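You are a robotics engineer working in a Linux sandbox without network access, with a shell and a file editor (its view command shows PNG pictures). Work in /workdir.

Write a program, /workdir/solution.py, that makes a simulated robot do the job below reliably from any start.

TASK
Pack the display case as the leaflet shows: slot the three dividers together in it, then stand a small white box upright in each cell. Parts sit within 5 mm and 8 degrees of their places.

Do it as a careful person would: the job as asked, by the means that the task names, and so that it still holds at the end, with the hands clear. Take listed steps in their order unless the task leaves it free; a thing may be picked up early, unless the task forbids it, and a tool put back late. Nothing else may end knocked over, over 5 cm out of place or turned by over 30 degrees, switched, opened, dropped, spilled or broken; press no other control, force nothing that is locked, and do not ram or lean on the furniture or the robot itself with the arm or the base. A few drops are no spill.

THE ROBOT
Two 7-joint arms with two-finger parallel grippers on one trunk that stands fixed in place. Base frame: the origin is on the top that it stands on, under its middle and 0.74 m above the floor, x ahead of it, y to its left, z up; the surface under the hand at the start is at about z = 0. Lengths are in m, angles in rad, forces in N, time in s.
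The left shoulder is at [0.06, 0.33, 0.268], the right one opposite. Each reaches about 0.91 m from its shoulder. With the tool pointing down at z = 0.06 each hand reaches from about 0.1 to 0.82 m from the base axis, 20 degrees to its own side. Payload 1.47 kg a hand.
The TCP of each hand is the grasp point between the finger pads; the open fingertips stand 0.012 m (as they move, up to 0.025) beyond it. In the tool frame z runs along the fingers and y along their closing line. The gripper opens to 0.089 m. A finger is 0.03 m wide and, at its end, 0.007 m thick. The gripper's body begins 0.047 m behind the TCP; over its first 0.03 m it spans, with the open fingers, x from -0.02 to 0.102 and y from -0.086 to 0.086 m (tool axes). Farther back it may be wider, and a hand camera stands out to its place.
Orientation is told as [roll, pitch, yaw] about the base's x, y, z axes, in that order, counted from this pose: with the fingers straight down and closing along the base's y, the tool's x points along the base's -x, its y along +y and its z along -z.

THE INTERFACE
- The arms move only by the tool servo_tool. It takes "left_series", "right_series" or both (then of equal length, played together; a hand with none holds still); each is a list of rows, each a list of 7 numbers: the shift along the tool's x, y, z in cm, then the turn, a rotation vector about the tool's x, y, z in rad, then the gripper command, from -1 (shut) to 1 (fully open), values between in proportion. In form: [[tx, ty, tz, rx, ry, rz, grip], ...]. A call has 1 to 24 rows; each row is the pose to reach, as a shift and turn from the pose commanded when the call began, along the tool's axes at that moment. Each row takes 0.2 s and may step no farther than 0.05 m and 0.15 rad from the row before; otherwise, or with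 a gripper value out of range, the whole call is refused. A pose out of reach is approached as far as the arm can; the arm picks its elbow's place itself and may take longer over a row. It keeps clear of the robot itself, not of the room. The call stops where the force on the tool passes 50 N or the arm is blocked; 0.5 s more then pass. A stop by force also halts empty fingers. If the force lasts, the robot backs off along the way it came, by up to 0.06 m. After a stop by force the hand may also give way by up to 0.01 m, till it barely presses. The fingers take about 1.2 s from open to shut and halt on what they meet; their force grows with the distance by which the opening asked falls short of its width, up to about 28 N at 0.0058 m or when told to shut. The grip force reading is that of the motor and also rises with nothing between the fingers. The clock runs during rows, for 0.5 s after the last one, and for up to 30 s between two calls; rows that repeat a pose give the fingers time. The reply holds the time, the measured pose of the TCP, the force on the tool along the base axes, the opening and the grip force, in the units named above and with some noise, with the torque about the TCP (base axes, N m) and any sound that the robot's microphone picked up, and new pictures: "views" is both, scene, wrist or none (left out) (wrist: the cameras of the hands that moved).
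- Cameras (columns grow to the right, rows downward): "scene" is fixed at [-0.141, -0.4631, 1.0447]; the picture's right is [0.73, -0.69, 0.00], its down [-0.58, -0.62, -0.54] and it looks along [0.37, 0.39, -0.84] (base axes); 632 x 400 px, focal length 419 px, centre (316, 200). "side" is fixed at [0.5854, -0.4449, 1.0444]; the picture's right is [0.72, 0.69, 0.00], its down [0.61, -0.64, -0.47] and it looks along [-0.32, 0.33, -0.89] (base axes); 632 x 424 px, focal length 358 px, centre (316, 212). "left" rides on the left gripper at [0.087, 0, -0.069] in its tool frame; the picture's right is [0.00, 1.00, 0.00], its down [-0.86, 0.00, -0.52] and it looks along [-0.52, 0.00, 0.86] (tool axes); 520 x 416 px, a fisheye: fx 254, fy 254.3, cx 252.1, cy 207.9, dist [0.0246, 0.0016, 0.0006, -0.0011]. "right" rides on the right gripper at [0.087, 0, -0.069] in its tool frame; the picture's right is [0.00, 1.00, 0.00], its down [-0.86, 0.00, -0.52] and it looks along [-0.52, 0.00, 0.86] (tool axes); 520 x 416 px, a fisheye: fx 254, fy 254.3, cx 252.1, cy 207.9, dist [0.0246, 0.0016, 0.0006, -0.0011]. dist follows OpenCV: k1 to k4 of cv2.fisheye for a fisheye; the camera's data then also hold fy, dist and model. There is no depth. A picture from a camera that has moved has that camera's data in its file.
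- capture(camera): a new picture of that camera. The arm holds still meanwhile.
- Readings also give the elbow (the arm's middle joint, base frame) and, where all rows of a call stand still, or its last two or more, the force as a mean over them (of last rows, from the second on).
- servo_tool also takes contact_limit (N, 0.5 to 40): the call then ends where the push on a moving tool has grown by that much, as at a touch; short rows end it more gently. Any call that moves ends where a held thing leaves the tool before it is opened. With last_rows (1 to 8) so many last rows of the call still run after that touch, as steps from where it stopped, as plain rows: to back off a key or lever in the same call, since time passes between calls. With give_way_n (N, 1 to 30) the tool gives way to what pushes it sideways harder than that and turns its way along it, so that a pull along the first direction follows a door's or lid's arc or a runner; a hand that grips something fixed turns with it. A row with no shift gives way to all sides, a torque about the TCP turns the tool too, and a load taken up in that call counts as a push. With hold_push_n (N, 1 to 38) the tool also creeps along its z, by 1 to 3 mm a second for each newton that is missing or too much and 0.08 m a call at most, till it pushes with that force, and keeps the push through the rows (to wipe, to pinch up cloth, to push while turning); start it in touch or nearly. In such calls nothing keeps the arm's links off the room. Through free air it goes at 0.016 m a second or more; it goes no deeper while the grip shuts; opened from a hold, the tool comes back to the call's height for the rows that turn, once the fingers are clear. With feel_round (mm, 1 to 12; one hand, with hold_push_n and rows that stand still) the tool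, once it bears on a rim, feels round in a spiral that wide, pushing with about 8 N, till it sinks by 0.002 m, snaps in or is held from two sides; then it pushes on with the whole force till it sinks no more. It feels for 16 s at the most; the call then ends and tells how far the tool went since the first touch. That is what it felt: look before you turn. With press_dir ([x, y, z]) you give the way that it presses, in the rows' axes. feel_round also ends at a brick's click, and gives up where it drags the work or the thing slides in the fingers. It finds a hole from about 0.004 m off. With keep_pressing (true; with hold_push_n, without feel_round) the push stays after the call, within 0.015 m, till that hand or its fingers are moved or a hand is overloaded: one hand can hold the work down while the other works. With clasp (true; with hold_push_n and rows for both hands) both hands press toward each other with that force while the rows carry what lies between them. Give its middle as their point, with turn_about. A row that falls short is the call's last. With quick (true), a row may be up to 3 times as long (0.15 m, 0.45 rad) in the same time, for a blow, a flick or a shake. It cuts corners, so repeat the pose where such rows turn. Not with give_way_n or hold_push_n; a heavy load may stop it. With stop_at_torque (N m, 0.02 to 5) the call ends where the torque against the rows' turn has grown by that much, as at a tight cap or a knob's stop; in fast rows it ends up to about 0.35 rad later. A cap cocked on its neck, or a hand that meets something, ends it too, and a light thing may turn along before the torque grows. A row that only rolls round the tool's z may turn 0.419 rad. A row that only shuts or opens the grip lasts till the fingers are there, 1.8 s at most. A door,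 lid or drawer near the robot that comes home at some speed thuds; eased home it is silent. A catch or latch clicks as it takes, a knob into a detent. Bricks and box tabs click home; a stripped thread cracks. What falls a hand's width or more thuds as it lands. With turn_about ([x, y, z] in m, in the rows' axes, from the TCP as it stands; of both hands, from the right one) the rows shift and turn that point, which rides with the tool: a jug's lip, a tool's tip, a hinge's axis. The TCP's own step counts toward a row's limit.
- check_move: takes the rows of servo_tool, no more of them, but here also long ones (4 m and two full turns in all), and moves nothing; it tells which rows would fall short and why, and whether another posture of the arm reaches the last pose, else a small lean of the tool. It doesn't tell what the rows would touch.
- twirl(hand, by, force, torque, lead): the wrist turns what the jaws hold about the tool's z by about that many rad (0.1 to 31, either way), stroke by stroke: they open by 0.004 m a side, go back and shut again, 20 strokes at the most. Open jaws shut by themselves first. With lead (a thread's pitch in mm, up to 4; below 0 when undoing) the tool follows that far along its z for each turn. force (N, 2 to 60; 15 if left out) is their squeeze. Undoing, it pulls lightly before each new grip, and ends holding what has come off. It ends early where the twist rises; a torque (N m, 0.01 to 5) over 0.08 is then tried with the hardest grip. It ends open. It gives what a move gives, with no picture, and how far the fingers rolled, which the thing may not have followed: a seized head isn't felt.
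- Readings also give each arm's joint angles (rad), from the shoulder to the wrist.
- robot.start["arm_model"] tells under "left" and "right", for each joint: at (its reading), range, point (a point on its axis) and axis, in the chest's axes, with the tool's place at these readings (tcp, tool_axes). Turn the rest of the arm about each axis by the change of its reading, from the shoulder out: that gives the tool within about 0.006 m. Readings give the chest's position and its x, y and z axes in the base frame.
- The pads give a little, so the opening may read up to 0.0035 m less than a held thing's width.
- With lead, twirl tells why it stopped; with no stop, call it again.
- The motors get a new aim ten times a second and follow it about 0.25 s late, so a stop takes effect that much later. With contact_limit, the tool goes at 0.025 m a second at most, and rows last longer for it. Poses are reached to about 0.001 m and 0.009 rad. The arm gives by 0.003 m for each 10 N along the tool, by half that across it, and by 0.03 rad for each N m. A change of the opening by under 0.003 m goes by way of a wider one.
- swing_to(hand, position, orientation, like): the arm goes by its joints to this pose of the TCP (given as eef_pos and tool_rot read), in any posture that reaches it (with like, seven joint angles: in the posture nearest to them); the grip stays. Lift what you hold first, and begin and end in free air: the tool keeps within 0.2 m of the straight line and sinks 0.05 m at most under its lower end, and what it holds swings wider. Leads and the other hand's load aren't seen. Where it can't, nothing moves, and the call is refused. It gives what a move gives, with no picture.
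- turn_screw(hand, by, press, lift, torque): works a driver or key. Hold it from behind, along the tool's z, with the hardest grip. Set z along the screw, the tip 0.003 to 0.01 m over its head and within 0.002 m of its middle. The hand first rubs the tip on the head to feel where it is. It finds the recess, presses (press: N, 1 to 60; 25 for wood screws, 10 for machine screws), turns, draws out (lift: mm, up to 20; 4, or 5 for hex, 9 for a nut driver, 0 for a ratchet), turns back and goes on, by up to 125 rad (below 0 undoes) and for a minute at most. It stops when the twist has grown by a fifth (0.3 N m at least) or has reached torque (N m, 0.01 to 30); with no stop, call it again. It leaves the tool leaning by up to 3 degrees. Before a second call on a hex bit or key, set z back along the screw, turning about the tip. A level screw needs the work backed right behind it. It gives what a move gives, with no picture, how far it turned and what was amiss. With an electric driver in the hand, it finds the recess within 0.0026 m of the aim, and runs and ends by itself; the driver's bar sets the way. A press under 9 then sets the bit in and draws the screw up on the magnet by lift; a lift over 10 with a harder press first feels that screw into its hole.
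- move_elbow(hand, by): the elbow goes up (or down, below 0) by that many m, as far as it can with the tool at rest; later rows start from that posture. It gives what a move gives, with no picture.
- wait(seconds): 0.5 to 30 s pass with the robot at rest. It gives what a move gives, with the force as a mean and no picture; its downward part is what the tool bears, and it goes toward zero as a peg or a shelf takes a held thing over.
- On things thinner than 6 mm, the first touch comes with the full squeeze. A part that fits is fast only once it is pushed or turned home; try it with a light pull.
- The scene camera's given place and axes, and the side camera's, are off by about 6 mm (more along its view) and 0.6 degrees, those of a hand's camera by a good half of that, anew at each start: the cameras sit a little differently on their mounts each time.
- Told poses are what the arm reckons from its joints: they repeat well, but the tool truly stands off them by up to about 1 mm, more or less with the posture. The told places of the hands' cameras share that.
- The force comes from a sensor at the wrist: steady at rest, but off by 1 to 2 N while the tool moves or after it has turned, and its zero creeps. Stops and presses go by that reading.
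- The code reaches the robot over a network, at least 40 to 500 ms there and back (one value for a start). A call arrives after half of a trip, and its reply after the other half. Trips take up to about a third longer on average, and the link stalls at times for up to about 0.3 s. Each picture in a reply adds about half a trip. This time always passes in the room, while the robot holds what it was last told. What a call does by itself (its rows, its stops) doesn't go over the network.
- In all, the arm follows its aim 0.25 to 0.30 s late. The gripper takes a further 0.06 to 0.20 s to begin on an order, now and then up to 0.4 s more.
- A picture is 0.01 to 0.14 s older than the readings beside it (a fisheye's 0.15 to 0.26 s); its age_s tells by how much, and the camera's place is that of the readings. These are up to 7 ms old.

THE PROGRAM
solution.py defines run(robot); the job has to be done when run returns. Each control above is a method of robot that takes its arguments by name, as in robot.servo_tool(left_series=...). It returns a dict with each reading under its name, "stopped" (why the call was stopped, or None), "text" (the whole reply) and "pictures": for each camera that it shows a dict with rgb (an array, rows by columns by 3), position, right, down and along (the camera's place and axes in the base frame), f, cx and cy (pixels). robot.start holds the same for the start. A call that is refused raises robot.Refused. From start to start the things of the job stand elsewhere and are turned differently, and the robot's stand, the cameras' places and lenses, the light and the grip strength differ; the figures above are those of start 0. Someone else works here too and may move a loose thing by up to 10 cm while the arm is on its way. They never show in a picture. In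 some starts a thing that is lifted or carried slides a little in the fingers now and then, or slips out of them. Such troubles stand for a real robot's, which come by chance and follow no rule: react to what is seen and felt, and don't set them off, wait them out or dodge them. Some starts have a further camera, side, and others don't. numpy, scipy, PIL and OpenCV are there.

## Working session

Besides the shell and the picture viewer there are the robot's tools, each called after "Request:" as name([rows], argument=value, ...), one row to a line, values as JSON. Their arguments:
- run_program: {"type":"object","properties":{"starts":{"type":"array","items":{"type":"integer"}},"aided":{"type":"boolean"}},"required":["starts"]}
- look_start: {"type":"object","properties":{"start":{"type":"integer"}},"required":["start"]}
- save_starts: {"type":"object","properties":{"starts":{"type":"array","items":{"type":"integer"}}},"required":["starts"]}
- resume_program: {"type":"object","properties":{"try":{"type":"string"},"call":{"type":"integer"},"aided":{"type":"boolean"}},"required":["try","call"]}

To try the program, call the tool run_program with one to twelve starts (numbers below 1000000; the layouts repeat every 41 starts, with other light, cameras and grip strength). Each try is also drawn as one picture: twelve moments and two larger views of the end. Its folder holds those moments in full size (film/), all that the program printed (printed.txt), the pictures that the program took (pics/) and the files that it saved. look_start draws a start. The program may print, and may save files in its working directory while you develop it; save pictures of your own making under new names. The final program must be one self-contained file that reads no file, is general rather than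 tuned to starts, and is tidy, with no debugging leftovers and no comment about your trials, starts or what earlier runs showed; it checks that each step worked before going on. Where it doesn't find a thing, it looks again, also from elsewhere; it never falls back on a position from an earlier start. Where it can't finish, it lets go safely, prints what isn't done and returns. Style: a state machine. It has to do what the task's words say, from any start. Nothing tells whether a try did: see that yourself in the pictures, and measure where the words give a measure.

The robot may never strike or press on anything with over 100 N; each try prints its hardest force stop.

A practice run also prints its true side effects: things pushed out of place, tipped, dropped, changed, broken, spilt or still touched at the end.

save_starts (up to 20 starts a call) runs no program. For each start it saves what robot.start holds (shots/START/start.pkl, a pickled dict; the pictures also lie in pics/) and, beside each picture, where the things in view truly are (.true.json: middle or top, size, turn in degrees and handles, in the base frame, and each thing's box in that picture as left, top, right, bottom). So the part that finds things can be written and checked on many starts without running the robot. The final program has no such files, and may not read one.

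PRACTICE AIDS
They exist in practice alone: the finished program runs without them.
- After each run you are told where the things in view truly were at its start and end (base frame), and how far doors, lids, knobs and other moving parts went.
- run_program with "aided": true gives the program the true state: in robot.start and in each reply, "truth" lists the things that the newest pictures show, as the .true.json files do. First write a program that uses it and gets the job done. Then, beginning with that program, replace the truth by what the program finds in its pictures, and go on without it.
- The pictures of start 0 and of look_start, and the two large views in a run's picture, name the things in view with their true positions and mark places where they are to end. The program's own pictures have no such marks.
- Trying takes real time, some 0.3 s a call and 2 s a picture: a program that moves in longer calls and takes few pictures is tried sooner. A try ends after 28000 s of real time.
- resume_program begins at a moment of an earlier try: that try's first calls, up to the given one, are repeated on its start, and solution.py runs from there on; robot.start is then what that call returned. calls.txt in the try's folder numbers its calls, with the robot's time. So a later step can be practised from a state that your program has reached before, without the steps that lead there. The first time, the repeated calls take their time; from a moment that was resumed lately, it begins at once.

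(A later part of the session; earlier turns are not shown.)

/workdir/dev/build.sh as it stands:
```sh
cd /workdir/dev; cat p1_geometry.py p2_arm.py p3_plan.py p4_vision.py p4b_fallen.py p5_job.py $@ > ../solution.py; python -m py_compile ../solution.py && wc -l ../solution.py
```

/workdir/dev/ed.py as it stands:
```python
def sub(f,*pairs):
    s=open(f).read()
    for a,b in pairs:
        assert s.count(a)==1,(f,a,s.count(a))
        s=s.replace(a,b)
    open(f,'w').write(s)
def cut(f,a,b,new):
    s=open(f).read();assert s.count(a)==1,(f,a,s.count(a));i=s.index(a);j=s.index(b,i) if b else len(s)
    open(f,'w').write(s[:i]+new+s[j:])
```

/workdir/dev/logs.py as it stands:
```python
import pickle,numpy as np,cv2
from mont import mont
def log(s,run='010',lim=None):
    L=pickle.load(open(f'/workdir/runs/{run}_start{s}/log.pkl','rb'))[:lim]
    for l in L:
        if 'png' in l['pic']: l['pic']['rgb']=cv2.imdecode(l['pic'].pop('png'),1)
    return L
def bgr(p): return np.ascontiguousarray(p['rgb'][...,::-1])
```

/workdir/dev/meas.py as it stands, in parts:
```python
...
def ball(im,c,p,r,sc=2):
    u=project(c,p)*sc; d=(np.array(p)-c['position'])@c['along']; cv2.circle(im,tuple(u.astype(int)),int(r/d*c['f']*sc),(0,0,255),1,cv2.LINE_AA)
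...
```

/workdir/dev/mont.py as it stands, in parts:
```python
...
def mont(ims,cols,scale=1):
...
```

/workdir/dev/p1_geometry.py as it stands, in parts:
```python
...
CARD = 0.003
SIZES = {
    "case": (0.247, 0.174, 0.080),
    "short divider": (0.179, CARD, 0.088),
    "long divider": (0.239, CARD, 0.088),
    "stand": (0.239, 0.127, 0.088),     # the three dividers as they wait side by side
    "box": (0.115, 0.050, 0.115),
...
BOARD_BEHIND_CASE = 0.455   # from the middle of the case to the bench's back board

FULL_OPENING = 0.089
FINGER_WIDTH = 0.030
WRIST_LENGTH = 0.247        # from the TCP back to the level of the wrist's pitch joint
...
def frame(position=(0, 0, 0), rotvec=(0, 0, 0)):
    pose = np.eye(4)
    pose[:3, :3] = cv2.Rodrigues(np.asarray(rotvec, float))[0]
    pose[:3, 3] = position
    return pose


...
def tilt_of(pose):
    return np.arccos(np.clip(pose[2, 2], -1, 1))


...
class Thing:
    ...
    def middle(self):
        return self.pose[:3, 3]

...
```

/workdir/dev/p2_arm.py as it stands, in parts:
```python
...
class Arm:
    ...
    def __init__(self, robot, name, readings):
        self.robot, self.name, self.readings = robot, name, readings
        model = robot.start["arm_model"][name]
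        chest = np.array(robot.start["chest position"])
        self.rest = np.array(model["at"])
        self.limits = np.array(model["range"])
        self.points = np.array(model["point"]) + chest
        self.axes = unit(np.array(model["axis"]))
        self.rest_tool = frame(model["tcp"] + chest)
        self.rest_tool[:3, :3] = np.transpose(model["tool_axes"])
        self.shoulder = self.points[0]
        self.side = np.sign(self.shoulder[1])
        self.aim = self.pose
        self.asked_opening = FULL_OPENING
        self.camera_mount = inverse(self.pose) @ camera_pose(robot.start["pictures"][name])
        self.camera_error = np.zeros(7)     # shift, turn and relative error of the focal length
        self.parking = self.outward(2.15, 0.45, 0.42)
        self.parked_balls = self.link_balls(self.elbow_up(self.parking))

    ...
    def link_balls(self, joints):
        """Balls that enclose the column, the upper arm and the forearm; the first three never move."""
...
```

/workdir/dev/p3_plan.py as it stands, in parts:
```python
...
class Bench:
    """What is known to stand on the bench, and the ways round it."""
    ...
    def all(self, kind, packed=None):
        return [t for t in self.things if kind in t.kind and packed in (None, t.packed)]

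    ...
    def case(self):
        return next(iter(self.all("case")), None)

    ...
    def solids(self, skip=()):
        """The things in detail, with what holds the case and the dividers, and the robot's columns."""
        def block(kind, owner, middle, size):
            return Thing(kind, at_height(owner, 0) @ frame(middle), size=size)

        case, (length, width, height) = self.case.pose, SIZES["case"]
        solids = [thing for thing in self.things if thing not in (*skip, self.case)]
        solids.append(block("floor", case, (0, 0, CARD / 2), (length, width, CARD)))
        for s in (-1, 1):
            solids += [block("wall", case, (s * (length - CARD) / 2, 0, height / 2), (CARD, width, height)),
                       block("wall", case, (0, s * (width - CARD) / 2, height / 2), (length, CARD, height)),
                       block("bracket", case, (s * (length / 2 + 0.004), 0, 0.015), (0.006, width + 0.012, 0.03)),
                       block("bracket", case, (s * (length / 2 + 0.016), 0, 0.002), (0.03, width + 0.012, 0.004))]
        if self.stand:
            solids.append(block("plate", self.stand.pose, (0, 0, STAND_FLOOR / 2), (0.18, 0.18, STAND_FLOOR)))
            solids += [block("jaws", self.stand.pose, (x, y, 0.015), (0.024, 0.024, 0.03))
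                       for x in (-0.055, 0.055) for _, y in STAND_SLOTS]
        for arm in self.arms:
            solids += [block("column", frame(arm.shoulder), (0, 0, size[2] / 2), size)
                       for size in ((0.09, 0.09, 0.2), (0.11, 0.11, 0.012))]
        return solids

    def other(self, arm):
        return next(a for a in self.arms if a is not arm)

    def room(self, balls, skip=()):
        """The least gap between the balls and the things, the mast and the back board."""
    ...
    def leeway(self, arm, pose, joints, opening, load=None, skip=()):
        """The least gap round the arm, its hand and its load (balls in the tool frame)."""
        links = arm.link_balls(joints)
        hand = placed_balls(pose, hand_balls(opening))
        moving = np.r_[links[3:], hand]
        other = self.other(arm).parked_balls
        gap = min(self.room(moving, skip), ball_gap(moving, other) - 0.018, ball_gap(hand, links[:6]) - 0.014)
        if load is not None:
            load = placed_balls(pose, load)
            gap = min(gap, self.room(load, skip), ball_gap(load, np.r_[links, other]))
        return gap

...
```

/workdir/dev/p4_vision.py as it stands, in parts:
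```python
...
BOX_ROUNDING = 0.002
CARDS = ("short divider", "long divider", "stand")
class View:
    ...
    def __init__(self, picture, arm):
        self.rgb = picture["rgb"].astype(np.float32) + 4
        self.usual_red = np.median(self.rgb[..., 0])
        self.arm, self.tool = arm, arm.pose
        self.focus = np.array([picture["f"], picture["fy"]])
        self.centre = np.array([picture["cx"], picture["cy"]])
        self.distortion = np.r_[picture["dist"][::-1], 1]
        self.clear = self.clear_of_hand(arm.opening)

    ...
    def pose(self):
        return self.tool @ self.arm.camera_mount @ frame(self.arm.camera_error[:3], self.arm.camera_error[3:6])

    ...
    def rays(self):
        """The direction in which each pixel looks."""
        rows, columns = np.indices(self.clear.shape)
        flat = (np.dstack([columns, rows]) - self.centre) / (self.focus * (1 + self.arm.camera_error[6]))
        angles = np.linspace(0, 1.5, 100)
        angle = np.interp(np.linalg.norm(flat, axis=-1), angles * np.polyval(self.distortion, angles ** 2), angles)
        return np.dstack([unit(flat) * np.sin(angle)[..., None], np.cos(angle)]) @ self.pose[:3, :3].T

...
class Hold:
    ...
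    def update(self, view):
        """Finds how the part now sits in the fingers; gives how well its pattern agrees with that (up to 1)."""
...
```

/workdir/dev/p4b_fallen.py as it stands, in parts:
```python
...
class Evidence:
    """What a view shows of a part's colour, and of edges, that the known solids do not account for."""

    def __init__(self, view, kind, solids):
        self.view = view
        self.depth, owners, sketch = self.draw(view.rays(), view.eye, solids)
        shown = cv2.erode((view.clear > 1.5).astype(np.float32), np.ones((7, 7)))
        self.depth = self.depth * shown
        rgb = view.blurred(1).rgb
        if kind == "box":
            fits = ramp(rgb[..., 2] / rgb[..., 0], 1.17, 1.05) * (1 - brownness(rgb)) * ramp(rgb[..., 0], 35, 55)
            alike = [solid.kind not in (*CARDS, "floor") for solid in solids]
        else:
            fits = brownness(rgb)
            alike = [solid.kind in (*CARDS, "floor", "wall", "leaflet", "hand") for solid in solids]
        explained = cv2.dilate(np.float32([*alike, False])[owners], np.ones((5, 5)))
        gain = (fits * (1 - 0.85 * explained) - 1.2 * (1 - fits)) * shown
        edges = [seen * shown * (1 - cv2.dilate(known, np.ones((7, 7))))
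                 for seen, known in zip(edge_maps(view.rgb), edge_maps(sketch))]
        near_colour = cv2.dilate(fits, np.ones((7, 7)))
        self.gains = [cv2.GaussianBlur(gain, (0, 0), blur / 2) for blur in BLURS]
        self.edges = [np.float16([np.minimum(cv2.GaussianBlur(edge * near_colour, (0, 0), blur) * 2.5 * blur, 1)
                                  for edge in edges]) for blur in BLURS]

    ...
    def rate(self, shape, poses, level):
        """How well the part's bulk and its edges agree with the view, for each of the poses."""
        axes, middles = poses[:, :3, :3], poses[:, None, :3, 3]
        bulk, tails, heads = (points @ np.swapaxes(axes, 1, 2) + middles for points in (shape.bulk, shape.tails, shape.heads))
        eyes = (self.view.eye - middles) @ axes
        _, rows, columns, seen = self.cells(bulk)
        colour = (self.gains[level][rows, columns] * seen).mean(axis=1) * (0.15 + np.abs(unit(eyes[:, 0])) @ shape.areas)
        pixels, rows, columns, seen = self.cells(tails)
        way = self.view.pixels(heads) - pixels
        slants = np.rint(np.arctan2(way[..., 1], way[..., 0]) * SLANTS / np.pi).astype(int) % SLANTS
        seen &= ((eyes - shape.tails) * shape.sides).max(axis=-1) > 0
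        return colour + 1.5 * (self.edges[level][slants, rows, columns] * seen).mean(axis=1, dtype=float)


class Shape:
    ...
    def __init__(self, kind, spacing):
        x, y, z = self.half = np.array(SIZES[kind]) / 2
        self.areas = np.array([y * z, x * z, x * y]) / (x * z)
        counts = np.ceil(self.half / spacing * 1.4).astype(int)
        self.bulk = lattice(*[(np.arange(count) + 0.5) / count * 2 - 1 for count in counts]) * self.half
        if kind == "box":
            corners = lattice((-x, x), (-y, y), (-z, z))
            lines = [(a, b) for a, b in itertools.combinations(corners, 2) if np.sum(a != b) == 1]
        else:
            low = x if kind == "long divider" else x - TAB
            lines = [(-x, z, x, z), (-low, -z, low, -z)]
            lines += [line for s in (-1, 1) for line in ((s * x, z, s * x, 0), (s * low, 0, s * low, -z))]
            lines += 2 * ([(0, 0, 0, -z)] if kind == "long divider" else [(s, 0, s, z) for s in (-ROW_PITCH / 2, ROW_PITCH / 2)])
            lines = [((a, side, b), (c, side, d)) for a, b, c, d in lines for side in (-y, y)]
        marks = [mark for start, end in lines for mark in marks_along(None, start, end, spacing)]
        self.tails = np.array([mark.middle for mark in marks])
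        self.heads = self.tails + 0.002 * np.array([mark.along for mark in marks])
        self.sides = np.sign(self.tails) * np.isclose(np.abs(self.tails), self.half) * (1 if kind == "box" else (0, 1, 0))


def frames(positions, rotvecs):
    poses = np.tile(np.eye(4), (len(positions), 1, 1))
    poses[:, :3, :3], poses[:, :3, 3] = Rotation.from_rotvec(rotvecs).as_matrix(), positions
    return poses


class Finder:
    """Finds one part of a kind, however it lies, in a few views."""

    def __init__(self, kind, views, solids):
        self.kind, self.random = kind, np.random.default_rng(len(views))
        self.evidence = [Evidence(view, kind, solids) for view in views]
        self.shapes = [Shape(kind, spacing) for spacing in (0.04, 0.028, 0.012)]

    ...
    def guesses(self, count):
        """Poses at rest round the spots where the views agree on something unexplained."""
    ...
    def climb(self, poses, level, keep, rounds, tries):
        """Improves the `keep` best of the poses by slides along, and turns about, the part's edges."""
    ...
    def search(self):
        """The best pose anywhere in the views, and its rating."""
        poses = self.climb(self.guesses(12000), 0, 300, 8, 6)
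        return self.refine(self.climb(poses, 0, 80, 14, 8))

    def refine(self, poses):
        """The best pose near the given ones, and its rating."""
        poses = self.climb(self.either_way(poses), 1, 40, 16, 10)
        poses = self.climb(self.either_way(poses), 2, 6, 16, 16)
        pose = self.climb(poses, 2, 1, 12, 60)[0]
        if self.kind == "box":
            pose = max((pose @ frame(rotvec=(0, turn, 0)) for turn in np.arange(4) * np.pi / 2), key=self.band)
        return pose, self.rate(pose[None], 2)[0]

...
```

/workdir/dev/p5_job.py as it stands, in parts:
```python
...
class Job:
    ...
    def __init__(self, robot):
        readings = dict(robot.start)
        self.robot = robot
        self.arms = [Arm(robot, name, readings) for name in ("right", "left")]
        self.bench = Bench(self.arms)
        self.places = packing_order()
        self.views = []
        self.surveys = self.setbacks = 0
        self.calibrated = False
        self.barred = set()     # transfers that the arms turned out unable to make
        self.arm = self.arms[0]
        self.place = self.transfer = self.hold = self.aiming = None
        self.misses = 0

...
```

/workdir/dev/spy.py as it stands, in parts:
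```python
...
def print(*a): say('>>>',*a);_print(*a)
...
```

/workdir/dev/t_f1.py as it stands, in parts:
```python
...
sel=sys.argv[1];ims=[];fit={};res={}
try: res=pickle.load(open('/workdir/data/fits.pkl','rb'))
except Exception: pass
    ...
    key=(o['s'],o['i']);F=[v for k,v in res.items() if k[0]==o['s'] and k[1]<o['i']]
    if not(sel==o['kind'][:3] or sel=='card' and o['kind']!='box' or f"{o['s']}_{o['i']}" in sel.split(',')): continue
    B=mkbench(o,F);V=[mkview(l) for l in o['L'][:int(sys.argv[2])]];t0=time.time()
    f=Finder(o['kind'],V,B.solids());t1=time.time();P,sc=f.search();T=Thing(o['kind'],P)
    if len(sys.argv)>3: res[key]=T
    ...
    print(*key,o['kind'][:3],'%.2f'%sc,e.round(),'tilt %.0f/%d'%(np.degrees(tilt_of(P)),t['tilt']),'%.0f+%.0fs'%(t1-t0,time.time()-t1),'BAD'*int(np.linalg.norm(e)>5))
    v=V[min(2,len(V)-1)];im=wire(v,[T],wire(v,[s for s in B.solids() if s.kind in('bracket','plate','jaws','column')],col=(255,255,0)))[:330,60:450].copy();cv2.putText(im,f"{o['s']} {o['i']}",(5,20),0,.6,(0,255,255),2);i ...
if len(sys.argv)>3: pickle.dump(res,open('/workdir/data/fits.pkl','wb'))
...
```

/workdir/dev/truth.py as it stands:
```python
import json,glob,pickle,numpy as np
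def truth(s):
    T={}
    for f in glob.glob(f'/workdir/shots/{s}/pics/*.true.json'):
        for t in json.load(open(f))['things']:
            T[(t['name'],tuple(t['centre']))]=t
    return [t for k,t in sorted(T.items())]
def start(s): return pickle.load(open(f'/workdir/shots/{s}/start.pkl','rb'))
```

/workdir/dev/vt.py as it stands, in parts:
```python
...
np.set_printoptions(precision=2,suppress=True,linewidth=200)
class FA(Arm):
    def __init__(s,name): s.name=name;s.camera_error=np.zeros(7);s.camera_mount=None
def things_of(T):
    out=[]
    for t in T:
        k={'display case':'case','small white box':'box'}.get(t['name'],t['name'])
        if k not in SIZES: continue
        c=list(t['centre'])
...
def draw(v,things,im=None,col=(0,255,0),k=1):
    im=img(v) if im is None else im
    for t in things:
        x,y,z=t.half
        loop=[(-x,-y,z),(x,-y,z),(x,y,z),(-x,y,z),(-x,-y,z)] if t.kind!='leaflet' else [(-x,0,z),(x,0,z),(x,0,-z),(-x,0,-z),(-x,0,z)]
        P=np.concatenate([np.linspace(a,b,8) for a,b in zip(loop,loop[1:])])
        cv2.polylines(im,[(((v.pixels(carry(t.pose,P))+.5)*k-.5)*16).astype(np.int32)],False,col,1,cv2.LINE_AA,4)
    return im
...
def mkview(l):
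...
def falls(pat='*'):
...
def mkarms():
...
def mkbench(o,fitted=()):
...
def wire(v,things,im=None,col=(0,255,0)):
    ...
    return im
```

View /workdir/v/a.png

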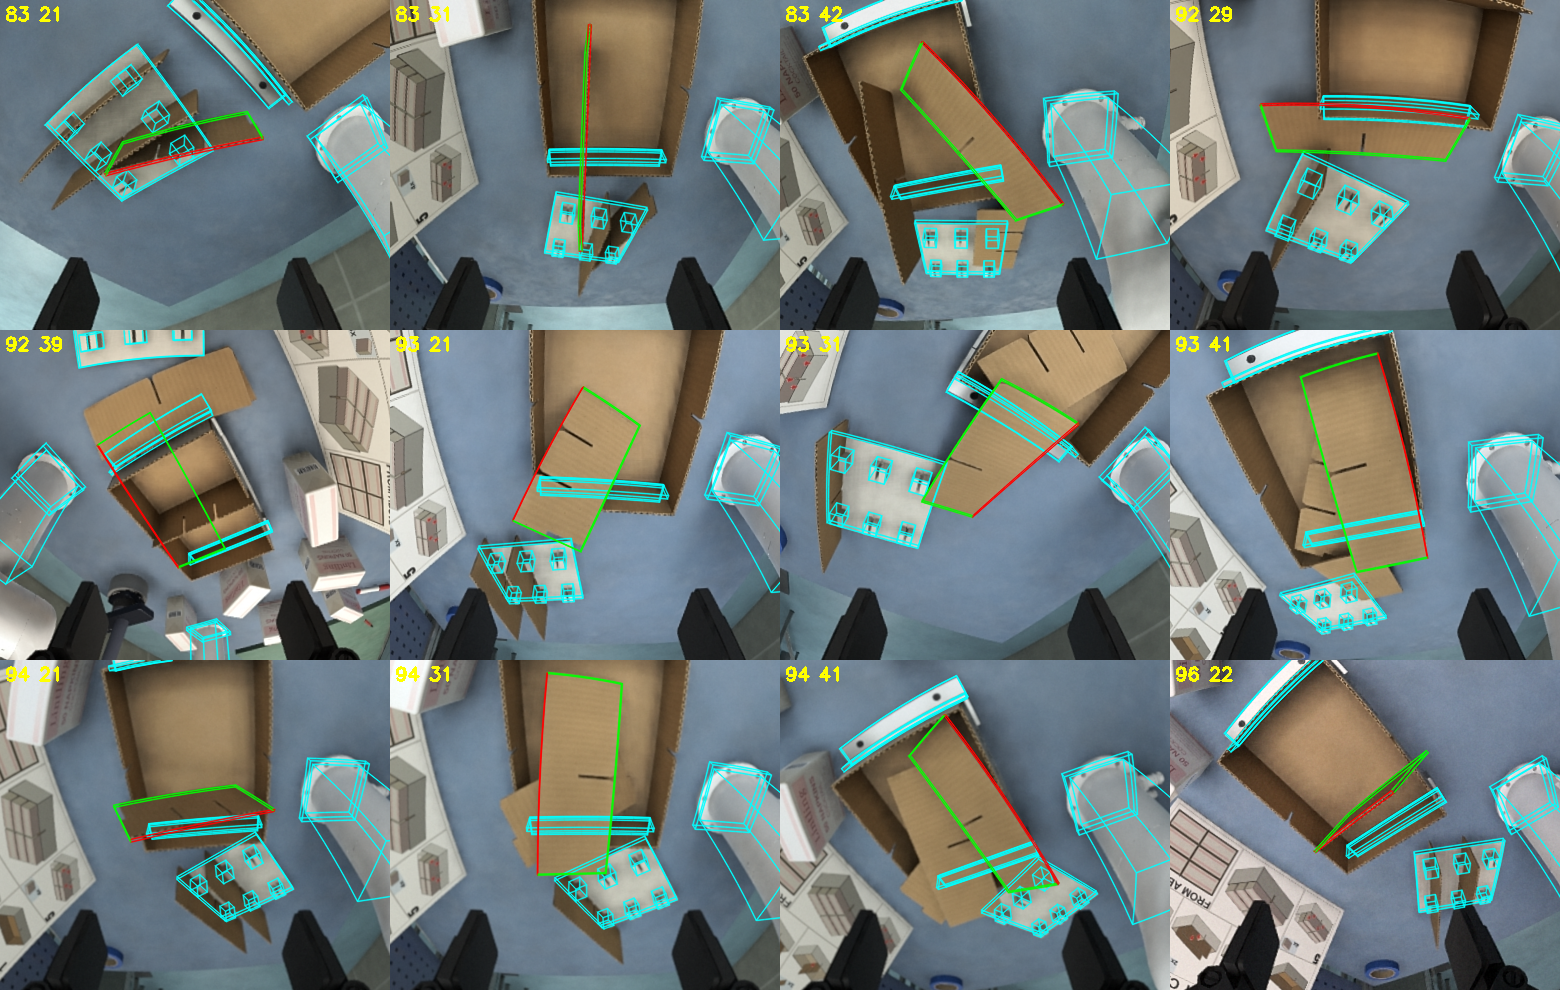

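```bash
cd /workdir/dev; python t_f1.py box 6 save | awk '{printf "%s | ", $0} NR%2==0{print ""}' | sed 's/ box//g; s/  */ /g'
```

```text
82 43 1.89 [-1. 1. -2.] tilt 90/90 3+5s | 82 60 1.80 [-1. 0. -1.] tilt 90/90 3+4s | 
82 77 1.88 [-1. -0. -2.] tilt 89/90 2+4s | 83 52 1.39 [-0. 0. -2.] tilt 91/90 2+4s | 
83 62 0.84 [ 1. 1. -3.] tilt 0/0 2+4s | 83 73 1.84 [ 1. 0. -2.] tilt 90/90 2+4s | 
85 41 1.05 [-1. 0. -1.] tilt 11/10 2+4s | 85 238 0.90 [ 31. -27. 12.] tilt 102/90 2+4s BAD | 
85 249 1.13 [-0. -1. -0.] tilt 10/10 2+5s | 85 364 1.21 [-337. 3. 119.] tilt 179/90 3+5s BAD | 
86 43 1.26 [ 1. -1. -3.] tilt 90/90 2+4s | 86 60 1.25 [ 0. 1. -2.] tilt 0/0 2+4s | 
86 280 1.98 [ 0. -1. -2.] tilt 89/90 2+4s | 86 290 1.87 [ 0. 1. -2.] tilt 76/75 2+4s | 
86 300 1.86 [-1. 1. -2.] tilt 89/90 2+3s | 89 41 1.71 [-1. 0. -1.] tilt 92/90 2+3s | 
89 58 1.31 [-225. -32. 114.] tilt 172/11 2+3s BAD | 89 186 1.62 [-321. 329. 82.] tilt 87/0 1+1s BAD | 
89 192 1.41 [-415. 11. 172.] tilt 124/0 1+1s BAD | 89 198 1.55 [-0. 0. -2.] tilt 90/90 2+4s | 
91 43 1.71 [-2. 0. -4.] tilt 2/0 1+1s | 91 56 1.98 [-0. -0. -2.] tilt 90/90 2+4s | 
91 73 1.59 [-2. -1. -3.] tilt 1/0 1+1s | 92 45 1.84 [-1. -1. -1.] tilt 90/90 2+3s | 
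92 55 1.46 [-0. -1. -2.] tilt 90/90 2+3s | 92 69 0.71 [-500. 137. 19.] tilt 32/90 2+3s BAD | 
93 51 1.10 [-0. 0. -1.] tilt 21/20 2+3s | 93 61 0.97 [ 1. 1. -3.] tilt 1/0 2+4s | 
93 71 1.37 [ 1. -1. -2.] tilt 1/0 1+1s | 94 54 1.31 [ 0. 0. -2.] tilt 90/90 2+3s | 
94 64 1.78 [ 0. -0. -2.] tilt 90/90 2+3s | 94 74 1.21 [0. 1. 4.] tilt 89/90 2+3s | 
98 48 1.10 [-359. 274. 79.] tilt 113/42 2+4s BAD | 98 58 1.50 [-0. 0. -2.] tilt 90/90 2+4s | 
98 68 1.92 [-0. -0. -1.] tilt 91/90 2+4s | 
```

```bash
cd /workdir/dev; cat > t_f2.py <<'E'
from vt import *
import pickle
res=pickle.load(open('/workdir/data/fits.pkl','rb'));ims=[]
for o in falls():
    if f"{o['s']}_{o['i']}" in sys.argv[1].split(','):
        B=mkbench(o)
        for l in o['L'][:2] if o['n']==2 else (o['L'][0],o['L'][3]):
            v=mkview(l);im=wire(v,[res[o['s'],o['i']]],wire(v,B.all('leaflet')+B.all('long'),col=(255,255,0)));cv2.putText(im,f"{o['s']} {o['i']}",(5,20),0,.6,(0,255,255),2);ims.append(im[:380])
cv2.imwrite('/workdir/v/a.png',mont(ims,4,.75))
E
python t_f2.py 98_38,85_364,89_58,89_186,92_69,98_48
```

```text
(no output)
```

View /workdir/v/a.png

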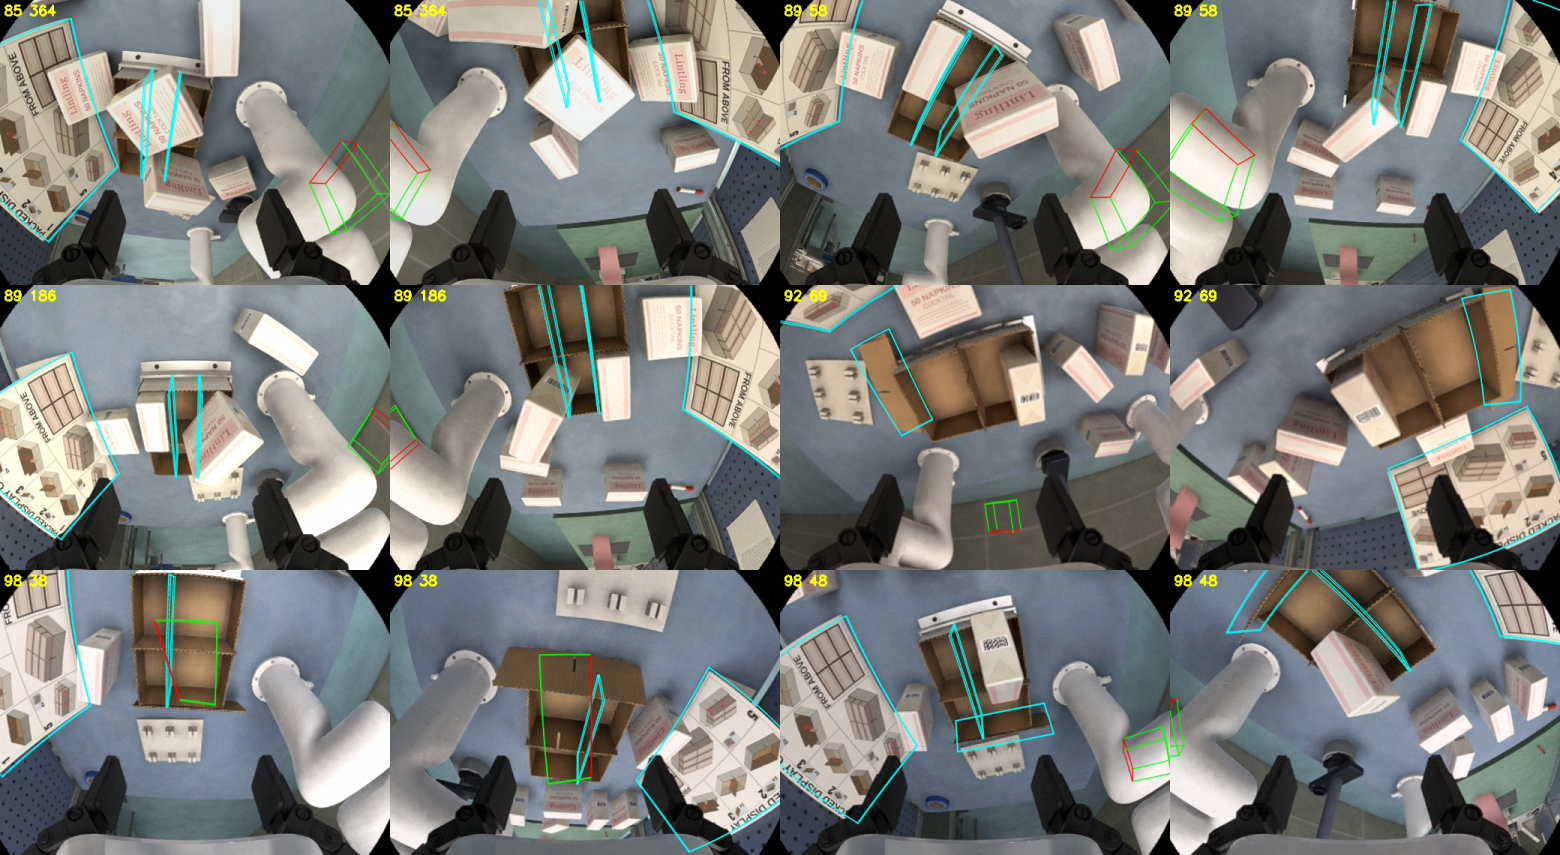

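```bash
cd /workdir/dev; cat > e3.py <<'E'
from ed import *
sub('p3_plan.py',('''        solids.append(block("floor", case, (0, 0, CARD / 2), (length, width, CARD)))
        for s in (-1, 1):
            solids += [block("wall", case, (s * (length - CARD) / 2, 0, height / 2), (CARD, width, height)),
                       block("wall", case, (0, s * (width - CARD) / 2, height / 2), (length, CARD, height)),
                       block("bracket", case, (s * (length / 2 + 0.004), 0, 0.015), (0.006, width + 0.012, 0.03)),
''','''        solids.append(block("lining", case, (0, 0, CARD / 2), (length - CARD, width - CARD, CARD)))
        for s in (-1, 1):
            for kind, inset in (("wall", CARD / 2), ("lining", 3 * CARD / 2)):
                solids += [block(kind, case, (s * (length - inset) / 2, 0, height / 2), (CARD / 2, width - inset, height)),
                           block(kind, case, (0, s * (width - inset) / 2, height / 2), (length - inset, CARD / 2, height))]
            solids += [block("bracket", case, (s * (length / 2 + 0.004), 0, 0.015), (0.006, width + 0.012, 0.03)),
'''),('''        for arm in self.arms:
            solids += [block("column", frame(arm.shoulder), (0, 0, size[2] / 2), size)
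                       for size in ((0.09, 0.09, 0.2), (0.11, 0.11, 0.012))]
        return solids
''','''        return solids + [block("flange", frame(arm.shoulder), (0, 0, 0.006), (0.11, 0.11, 0.012)) for arm in self.arms]
'''),("and the robot's columns","and the arms"))
sub('p4_vision.py',('''        self.arm, self.tool = arm, arm.pose
''','''        self.arm, self.tool = arm, arm.pose
        self.robot_balls = np.concatenate([each.link_balls(each.joints) for each in (arm, arm.other)])
'''))
sub('p2_arm.py',('''        self.aim = self.pose
        self.asked''','''        self.other = None
        self.aim = self.pose
        self.asked'''))
sub('p3_plan.py',('''    def other(self, arm):
        return next(a for a in self.arms if a is not arm)

''',''),('self.other(arm).parked_balls','arm.other.parked_balls'))
sub('p5_job.py',('''        self.bench = Bench(self.arms)
''','''        self.arms[1].other, self.arms[0].other = self.arms
        self.bench = Bench(self.arms)
'''))
sub('p1_geometry.py',('''
FULL_OPENING =''','''BENCH_BESIDE_CASE = 0.6     # from there to either end of the bench
BENCH_FRONT = -0.06

FULL_OPENING ='''))
sub('p4b_fallen.py',('''    def __init__(self, view, kind, solids):
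        self.view = view
        self.depth, owners, sketch = self.draw(view.rays(), view.eye, solids)
''','''    def __init__(self, view, kind, solids, case):
        self.view, rays = view, view.rays()
        solids = solids + [Thing("arm", frame(ball[:3]), size=(1.8 * ball[3],) * 3) for ball in view.robot_balls]
        self.depth, owners, sketch = self.draw(rays, view.eye, solids)
        x, y, _ = np.moveaxis(view.eye + rays * self.depth[..., None], -1, 0)
        beyond = (x < BENCH_FRONT) | (x > case.middle[0] + BOARD_BEHIND_CASE) | (np.abs(y - case.middle[1]) > BENCH_BESIDE_CASE)
'''),('(*CARDS, "floor")','(*CARDS, "lining")'),('(*CARDS, "floor", "wall", "leaflet", "hand")','(*CARDS, "lining", "leaflet")'),
('np.float32([*alike, False])[owners]','np.float32(np.array([*alike, False])[owners] | beyond)'),
('''    def __init__(self, kind, views, solids):''','''    def __init__(self, kind, views, solids, case):'''),('Evidence(view, kind, solids)','Evidence(view, kind, solids, case)'),
('''        x, y, z = self.half = np.array(SIZES[kind]) / 2
''','''        x, y, z = self.half = np.array(SIZES[kind]) / 2 - (kind == "box") * BOX_ROUNDING / 2
'''),('''self.guesses(12000), 0, 300, 8, 6)
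        return self.refine(self.climb(poses, 0, 80, 14, 8))''','''self.guesses(24000), 0, 600, 8, 6)
        return self.refine(self.climb(poses, 0, 160, 14, 8))'''),('1, 40, 16, 10)','1, 100, 16, 10)'))
sub('t_f1.py',('B.solids());t1','B.solids(),B.case);t1'))
sub('vt.py',('''class FA(Arm):
    def __init__(s,name): s.name=name;s.camera_error=np.zeros(7);s.camera_mount=None
''','''_A={}
class FA(Arm):
    def __init__(s,name,oth=None):
        if not _A: _A.update({a.name:a for a in mkarms()})
        s.__dict__.update(_A[name].__dict__);s.robot=None;s.camera_error=np.zeros(7);s._o=oth;s.other=oth or FA('left' if name=='right' else 'right',s)
    def reading(s,w): return np.array((s._o or s).readings[f"{s.name}_{w}"])
'''))
E
python e3.py; for k in card box; do python t_f1.py $k 6 save > /tmp/o_$k.txt; grep BAD /tmp/o_$k.txt; grep -v BAD /tmp/o_$k.txt | awk '{print $4}' | sort -n | head -5 | tr '\n' ' '; done; head -4 /tmp/o_box.txt;  echo two views; for k in card box; do python t_f1.py $k 2 | grep BAD; done
```

```text
92 39 lon 0.31 [264. 213.  80.] tilt 90/-1 1+4s BAD
0.53 0.54 0.56 0.58 0.58 89 186 box 0.84 [-2. -7. -2.] tilt 2/0 1+2s BAD
89 192 box 0.85 [ 1. 17. 17.] tilt 31/0 1+2s BAD
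94 74 box 1.29 [ 3. -4. 15.] tilt 88/90 3+7s BAD
0.77 0.95 1.03 1.07 1.14 82 43 box 1.88 [-1.  1. -0.] tilt 90/90 3+7s 
82 60 box 1.82 [-1.  1.  0.] tilt 92/90 2+7s 
82 77 box 1.83 [-2.  0.  2.] tilt 95/90 3+9s 
83 52 box 1.44 [ 0.  1. -2.] tilt 91/90 3+8s 
two views
92 39 lon 0.31 [264. 213.  80.] tilt 90/-1 1+4s BAD
Still running in the background as job /tmp/bash_jobs.1000/c08a306d51be (pid 4890).
```

```bash
sleep 60; cat /tmp/bash_jobs.1000/c08a306d51be/stdout | tail -6; cd /workdir/dev; python - <<'E'
from ed import *
sub('p4b_fallen.py',('''        return colour + 1.5 * (self.edges''','''        return COLOUR_WEIGHTS[level] * colour + 1.5 * (self.edges'''),('''BAND = ''','''COLOUR_WEIGHTS = (1, 0.6, 0.3)
BAND = '''))
E
cat > t_f3.py <<'E'
from vt import *
import pickle
res=pickle.load(open('/workdir/data/fits.pkl','rb'));rng=np.random.default_rng(0);E=[]
for o in [o for o in falls() if o['n']==6][int(sys.argv[1])::2]:
    key=(o['s'],o['i']);F=[v for k,v in res.items() if k[0]==o['s'] and k[1]<o['i']]
    B=mkbench(o,F);V=[mkview(l) for l in o['L'][2:]]
    f=Finder(o['kind'],V,B.solids(),B.case);P,sc=f.refine(res[key].pose@frames(rng.normal(0,.004,(20,3)),rng.normal(0,.06,(20,3))))
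    t=min(o['true'],key=lambda t:np.linalg.norm(t['centre']-P[:3,3]));e=np.r_[(P[:3,3]-t['centre'])*1e3,np.degrees(tilt_of(P))-t['tilt']];E.append(np.r_[e,sc])
    if np.abs(e).max()>2.2 or sc<.5: print(key,o['kind'][:3],e.round(1),'%.2f'%sc)
print(np.mean(E,0),np.std(E,0))
E
export OMP_NUM_THREADS=1 OPENBLAS_NUM_THREADS=1; python t_f3.py 0 & python t_f3.py 1; wait
```

```text
0.77 0.95 1.03 1.07 1.14 82 43 box 1.88 [-1.  1. -0.] tilt 90/90 3+7s 
82 60 box 1.82 [-1.  1.  0.] tilt 92/90 2+7s 
82 77 box 1.83 [-2.  0.  2.] tilt 95/90 3+9s 
83 52 box 1.44 [ 0.  1. -2.] tilt 91/90 3+8s 
two views
92 39 lon 0.31 [264. 213.  80.] tilt 90/-1 1+4s BAD
('83', 21) sho [1.3 1.2 2.8 1.3] 0.48
('92', 69) box [-0.6 -1.4 -0.4 -0.8] 0.43
('94', 41) lon [ 0.5 -0.   0.9  0.4] 0.47
[ 0.    0.08  0.14 -0.01  0.78] [0.63 0.72 0.95 0.76 0.21]
('93', 41) lon [ 0.1  1.6 -0.1 -0.2] 0.43
('93', 61) box [ 3.1  2.7 -1.5  4.3] 0.63
('94', 31) lon [-0.2  0.3  1.  -0.1] 0.42
('94', 74) box [0.8 0.6 2.5 0.7] 0.70
('98', 38) lon [-0.2  0.6 -0.3 -0.6] 0.39
[ 0.27  0.46 -0.12  0.46  0.81] [0.79 0.75 0.97 1.03 0.25]
```

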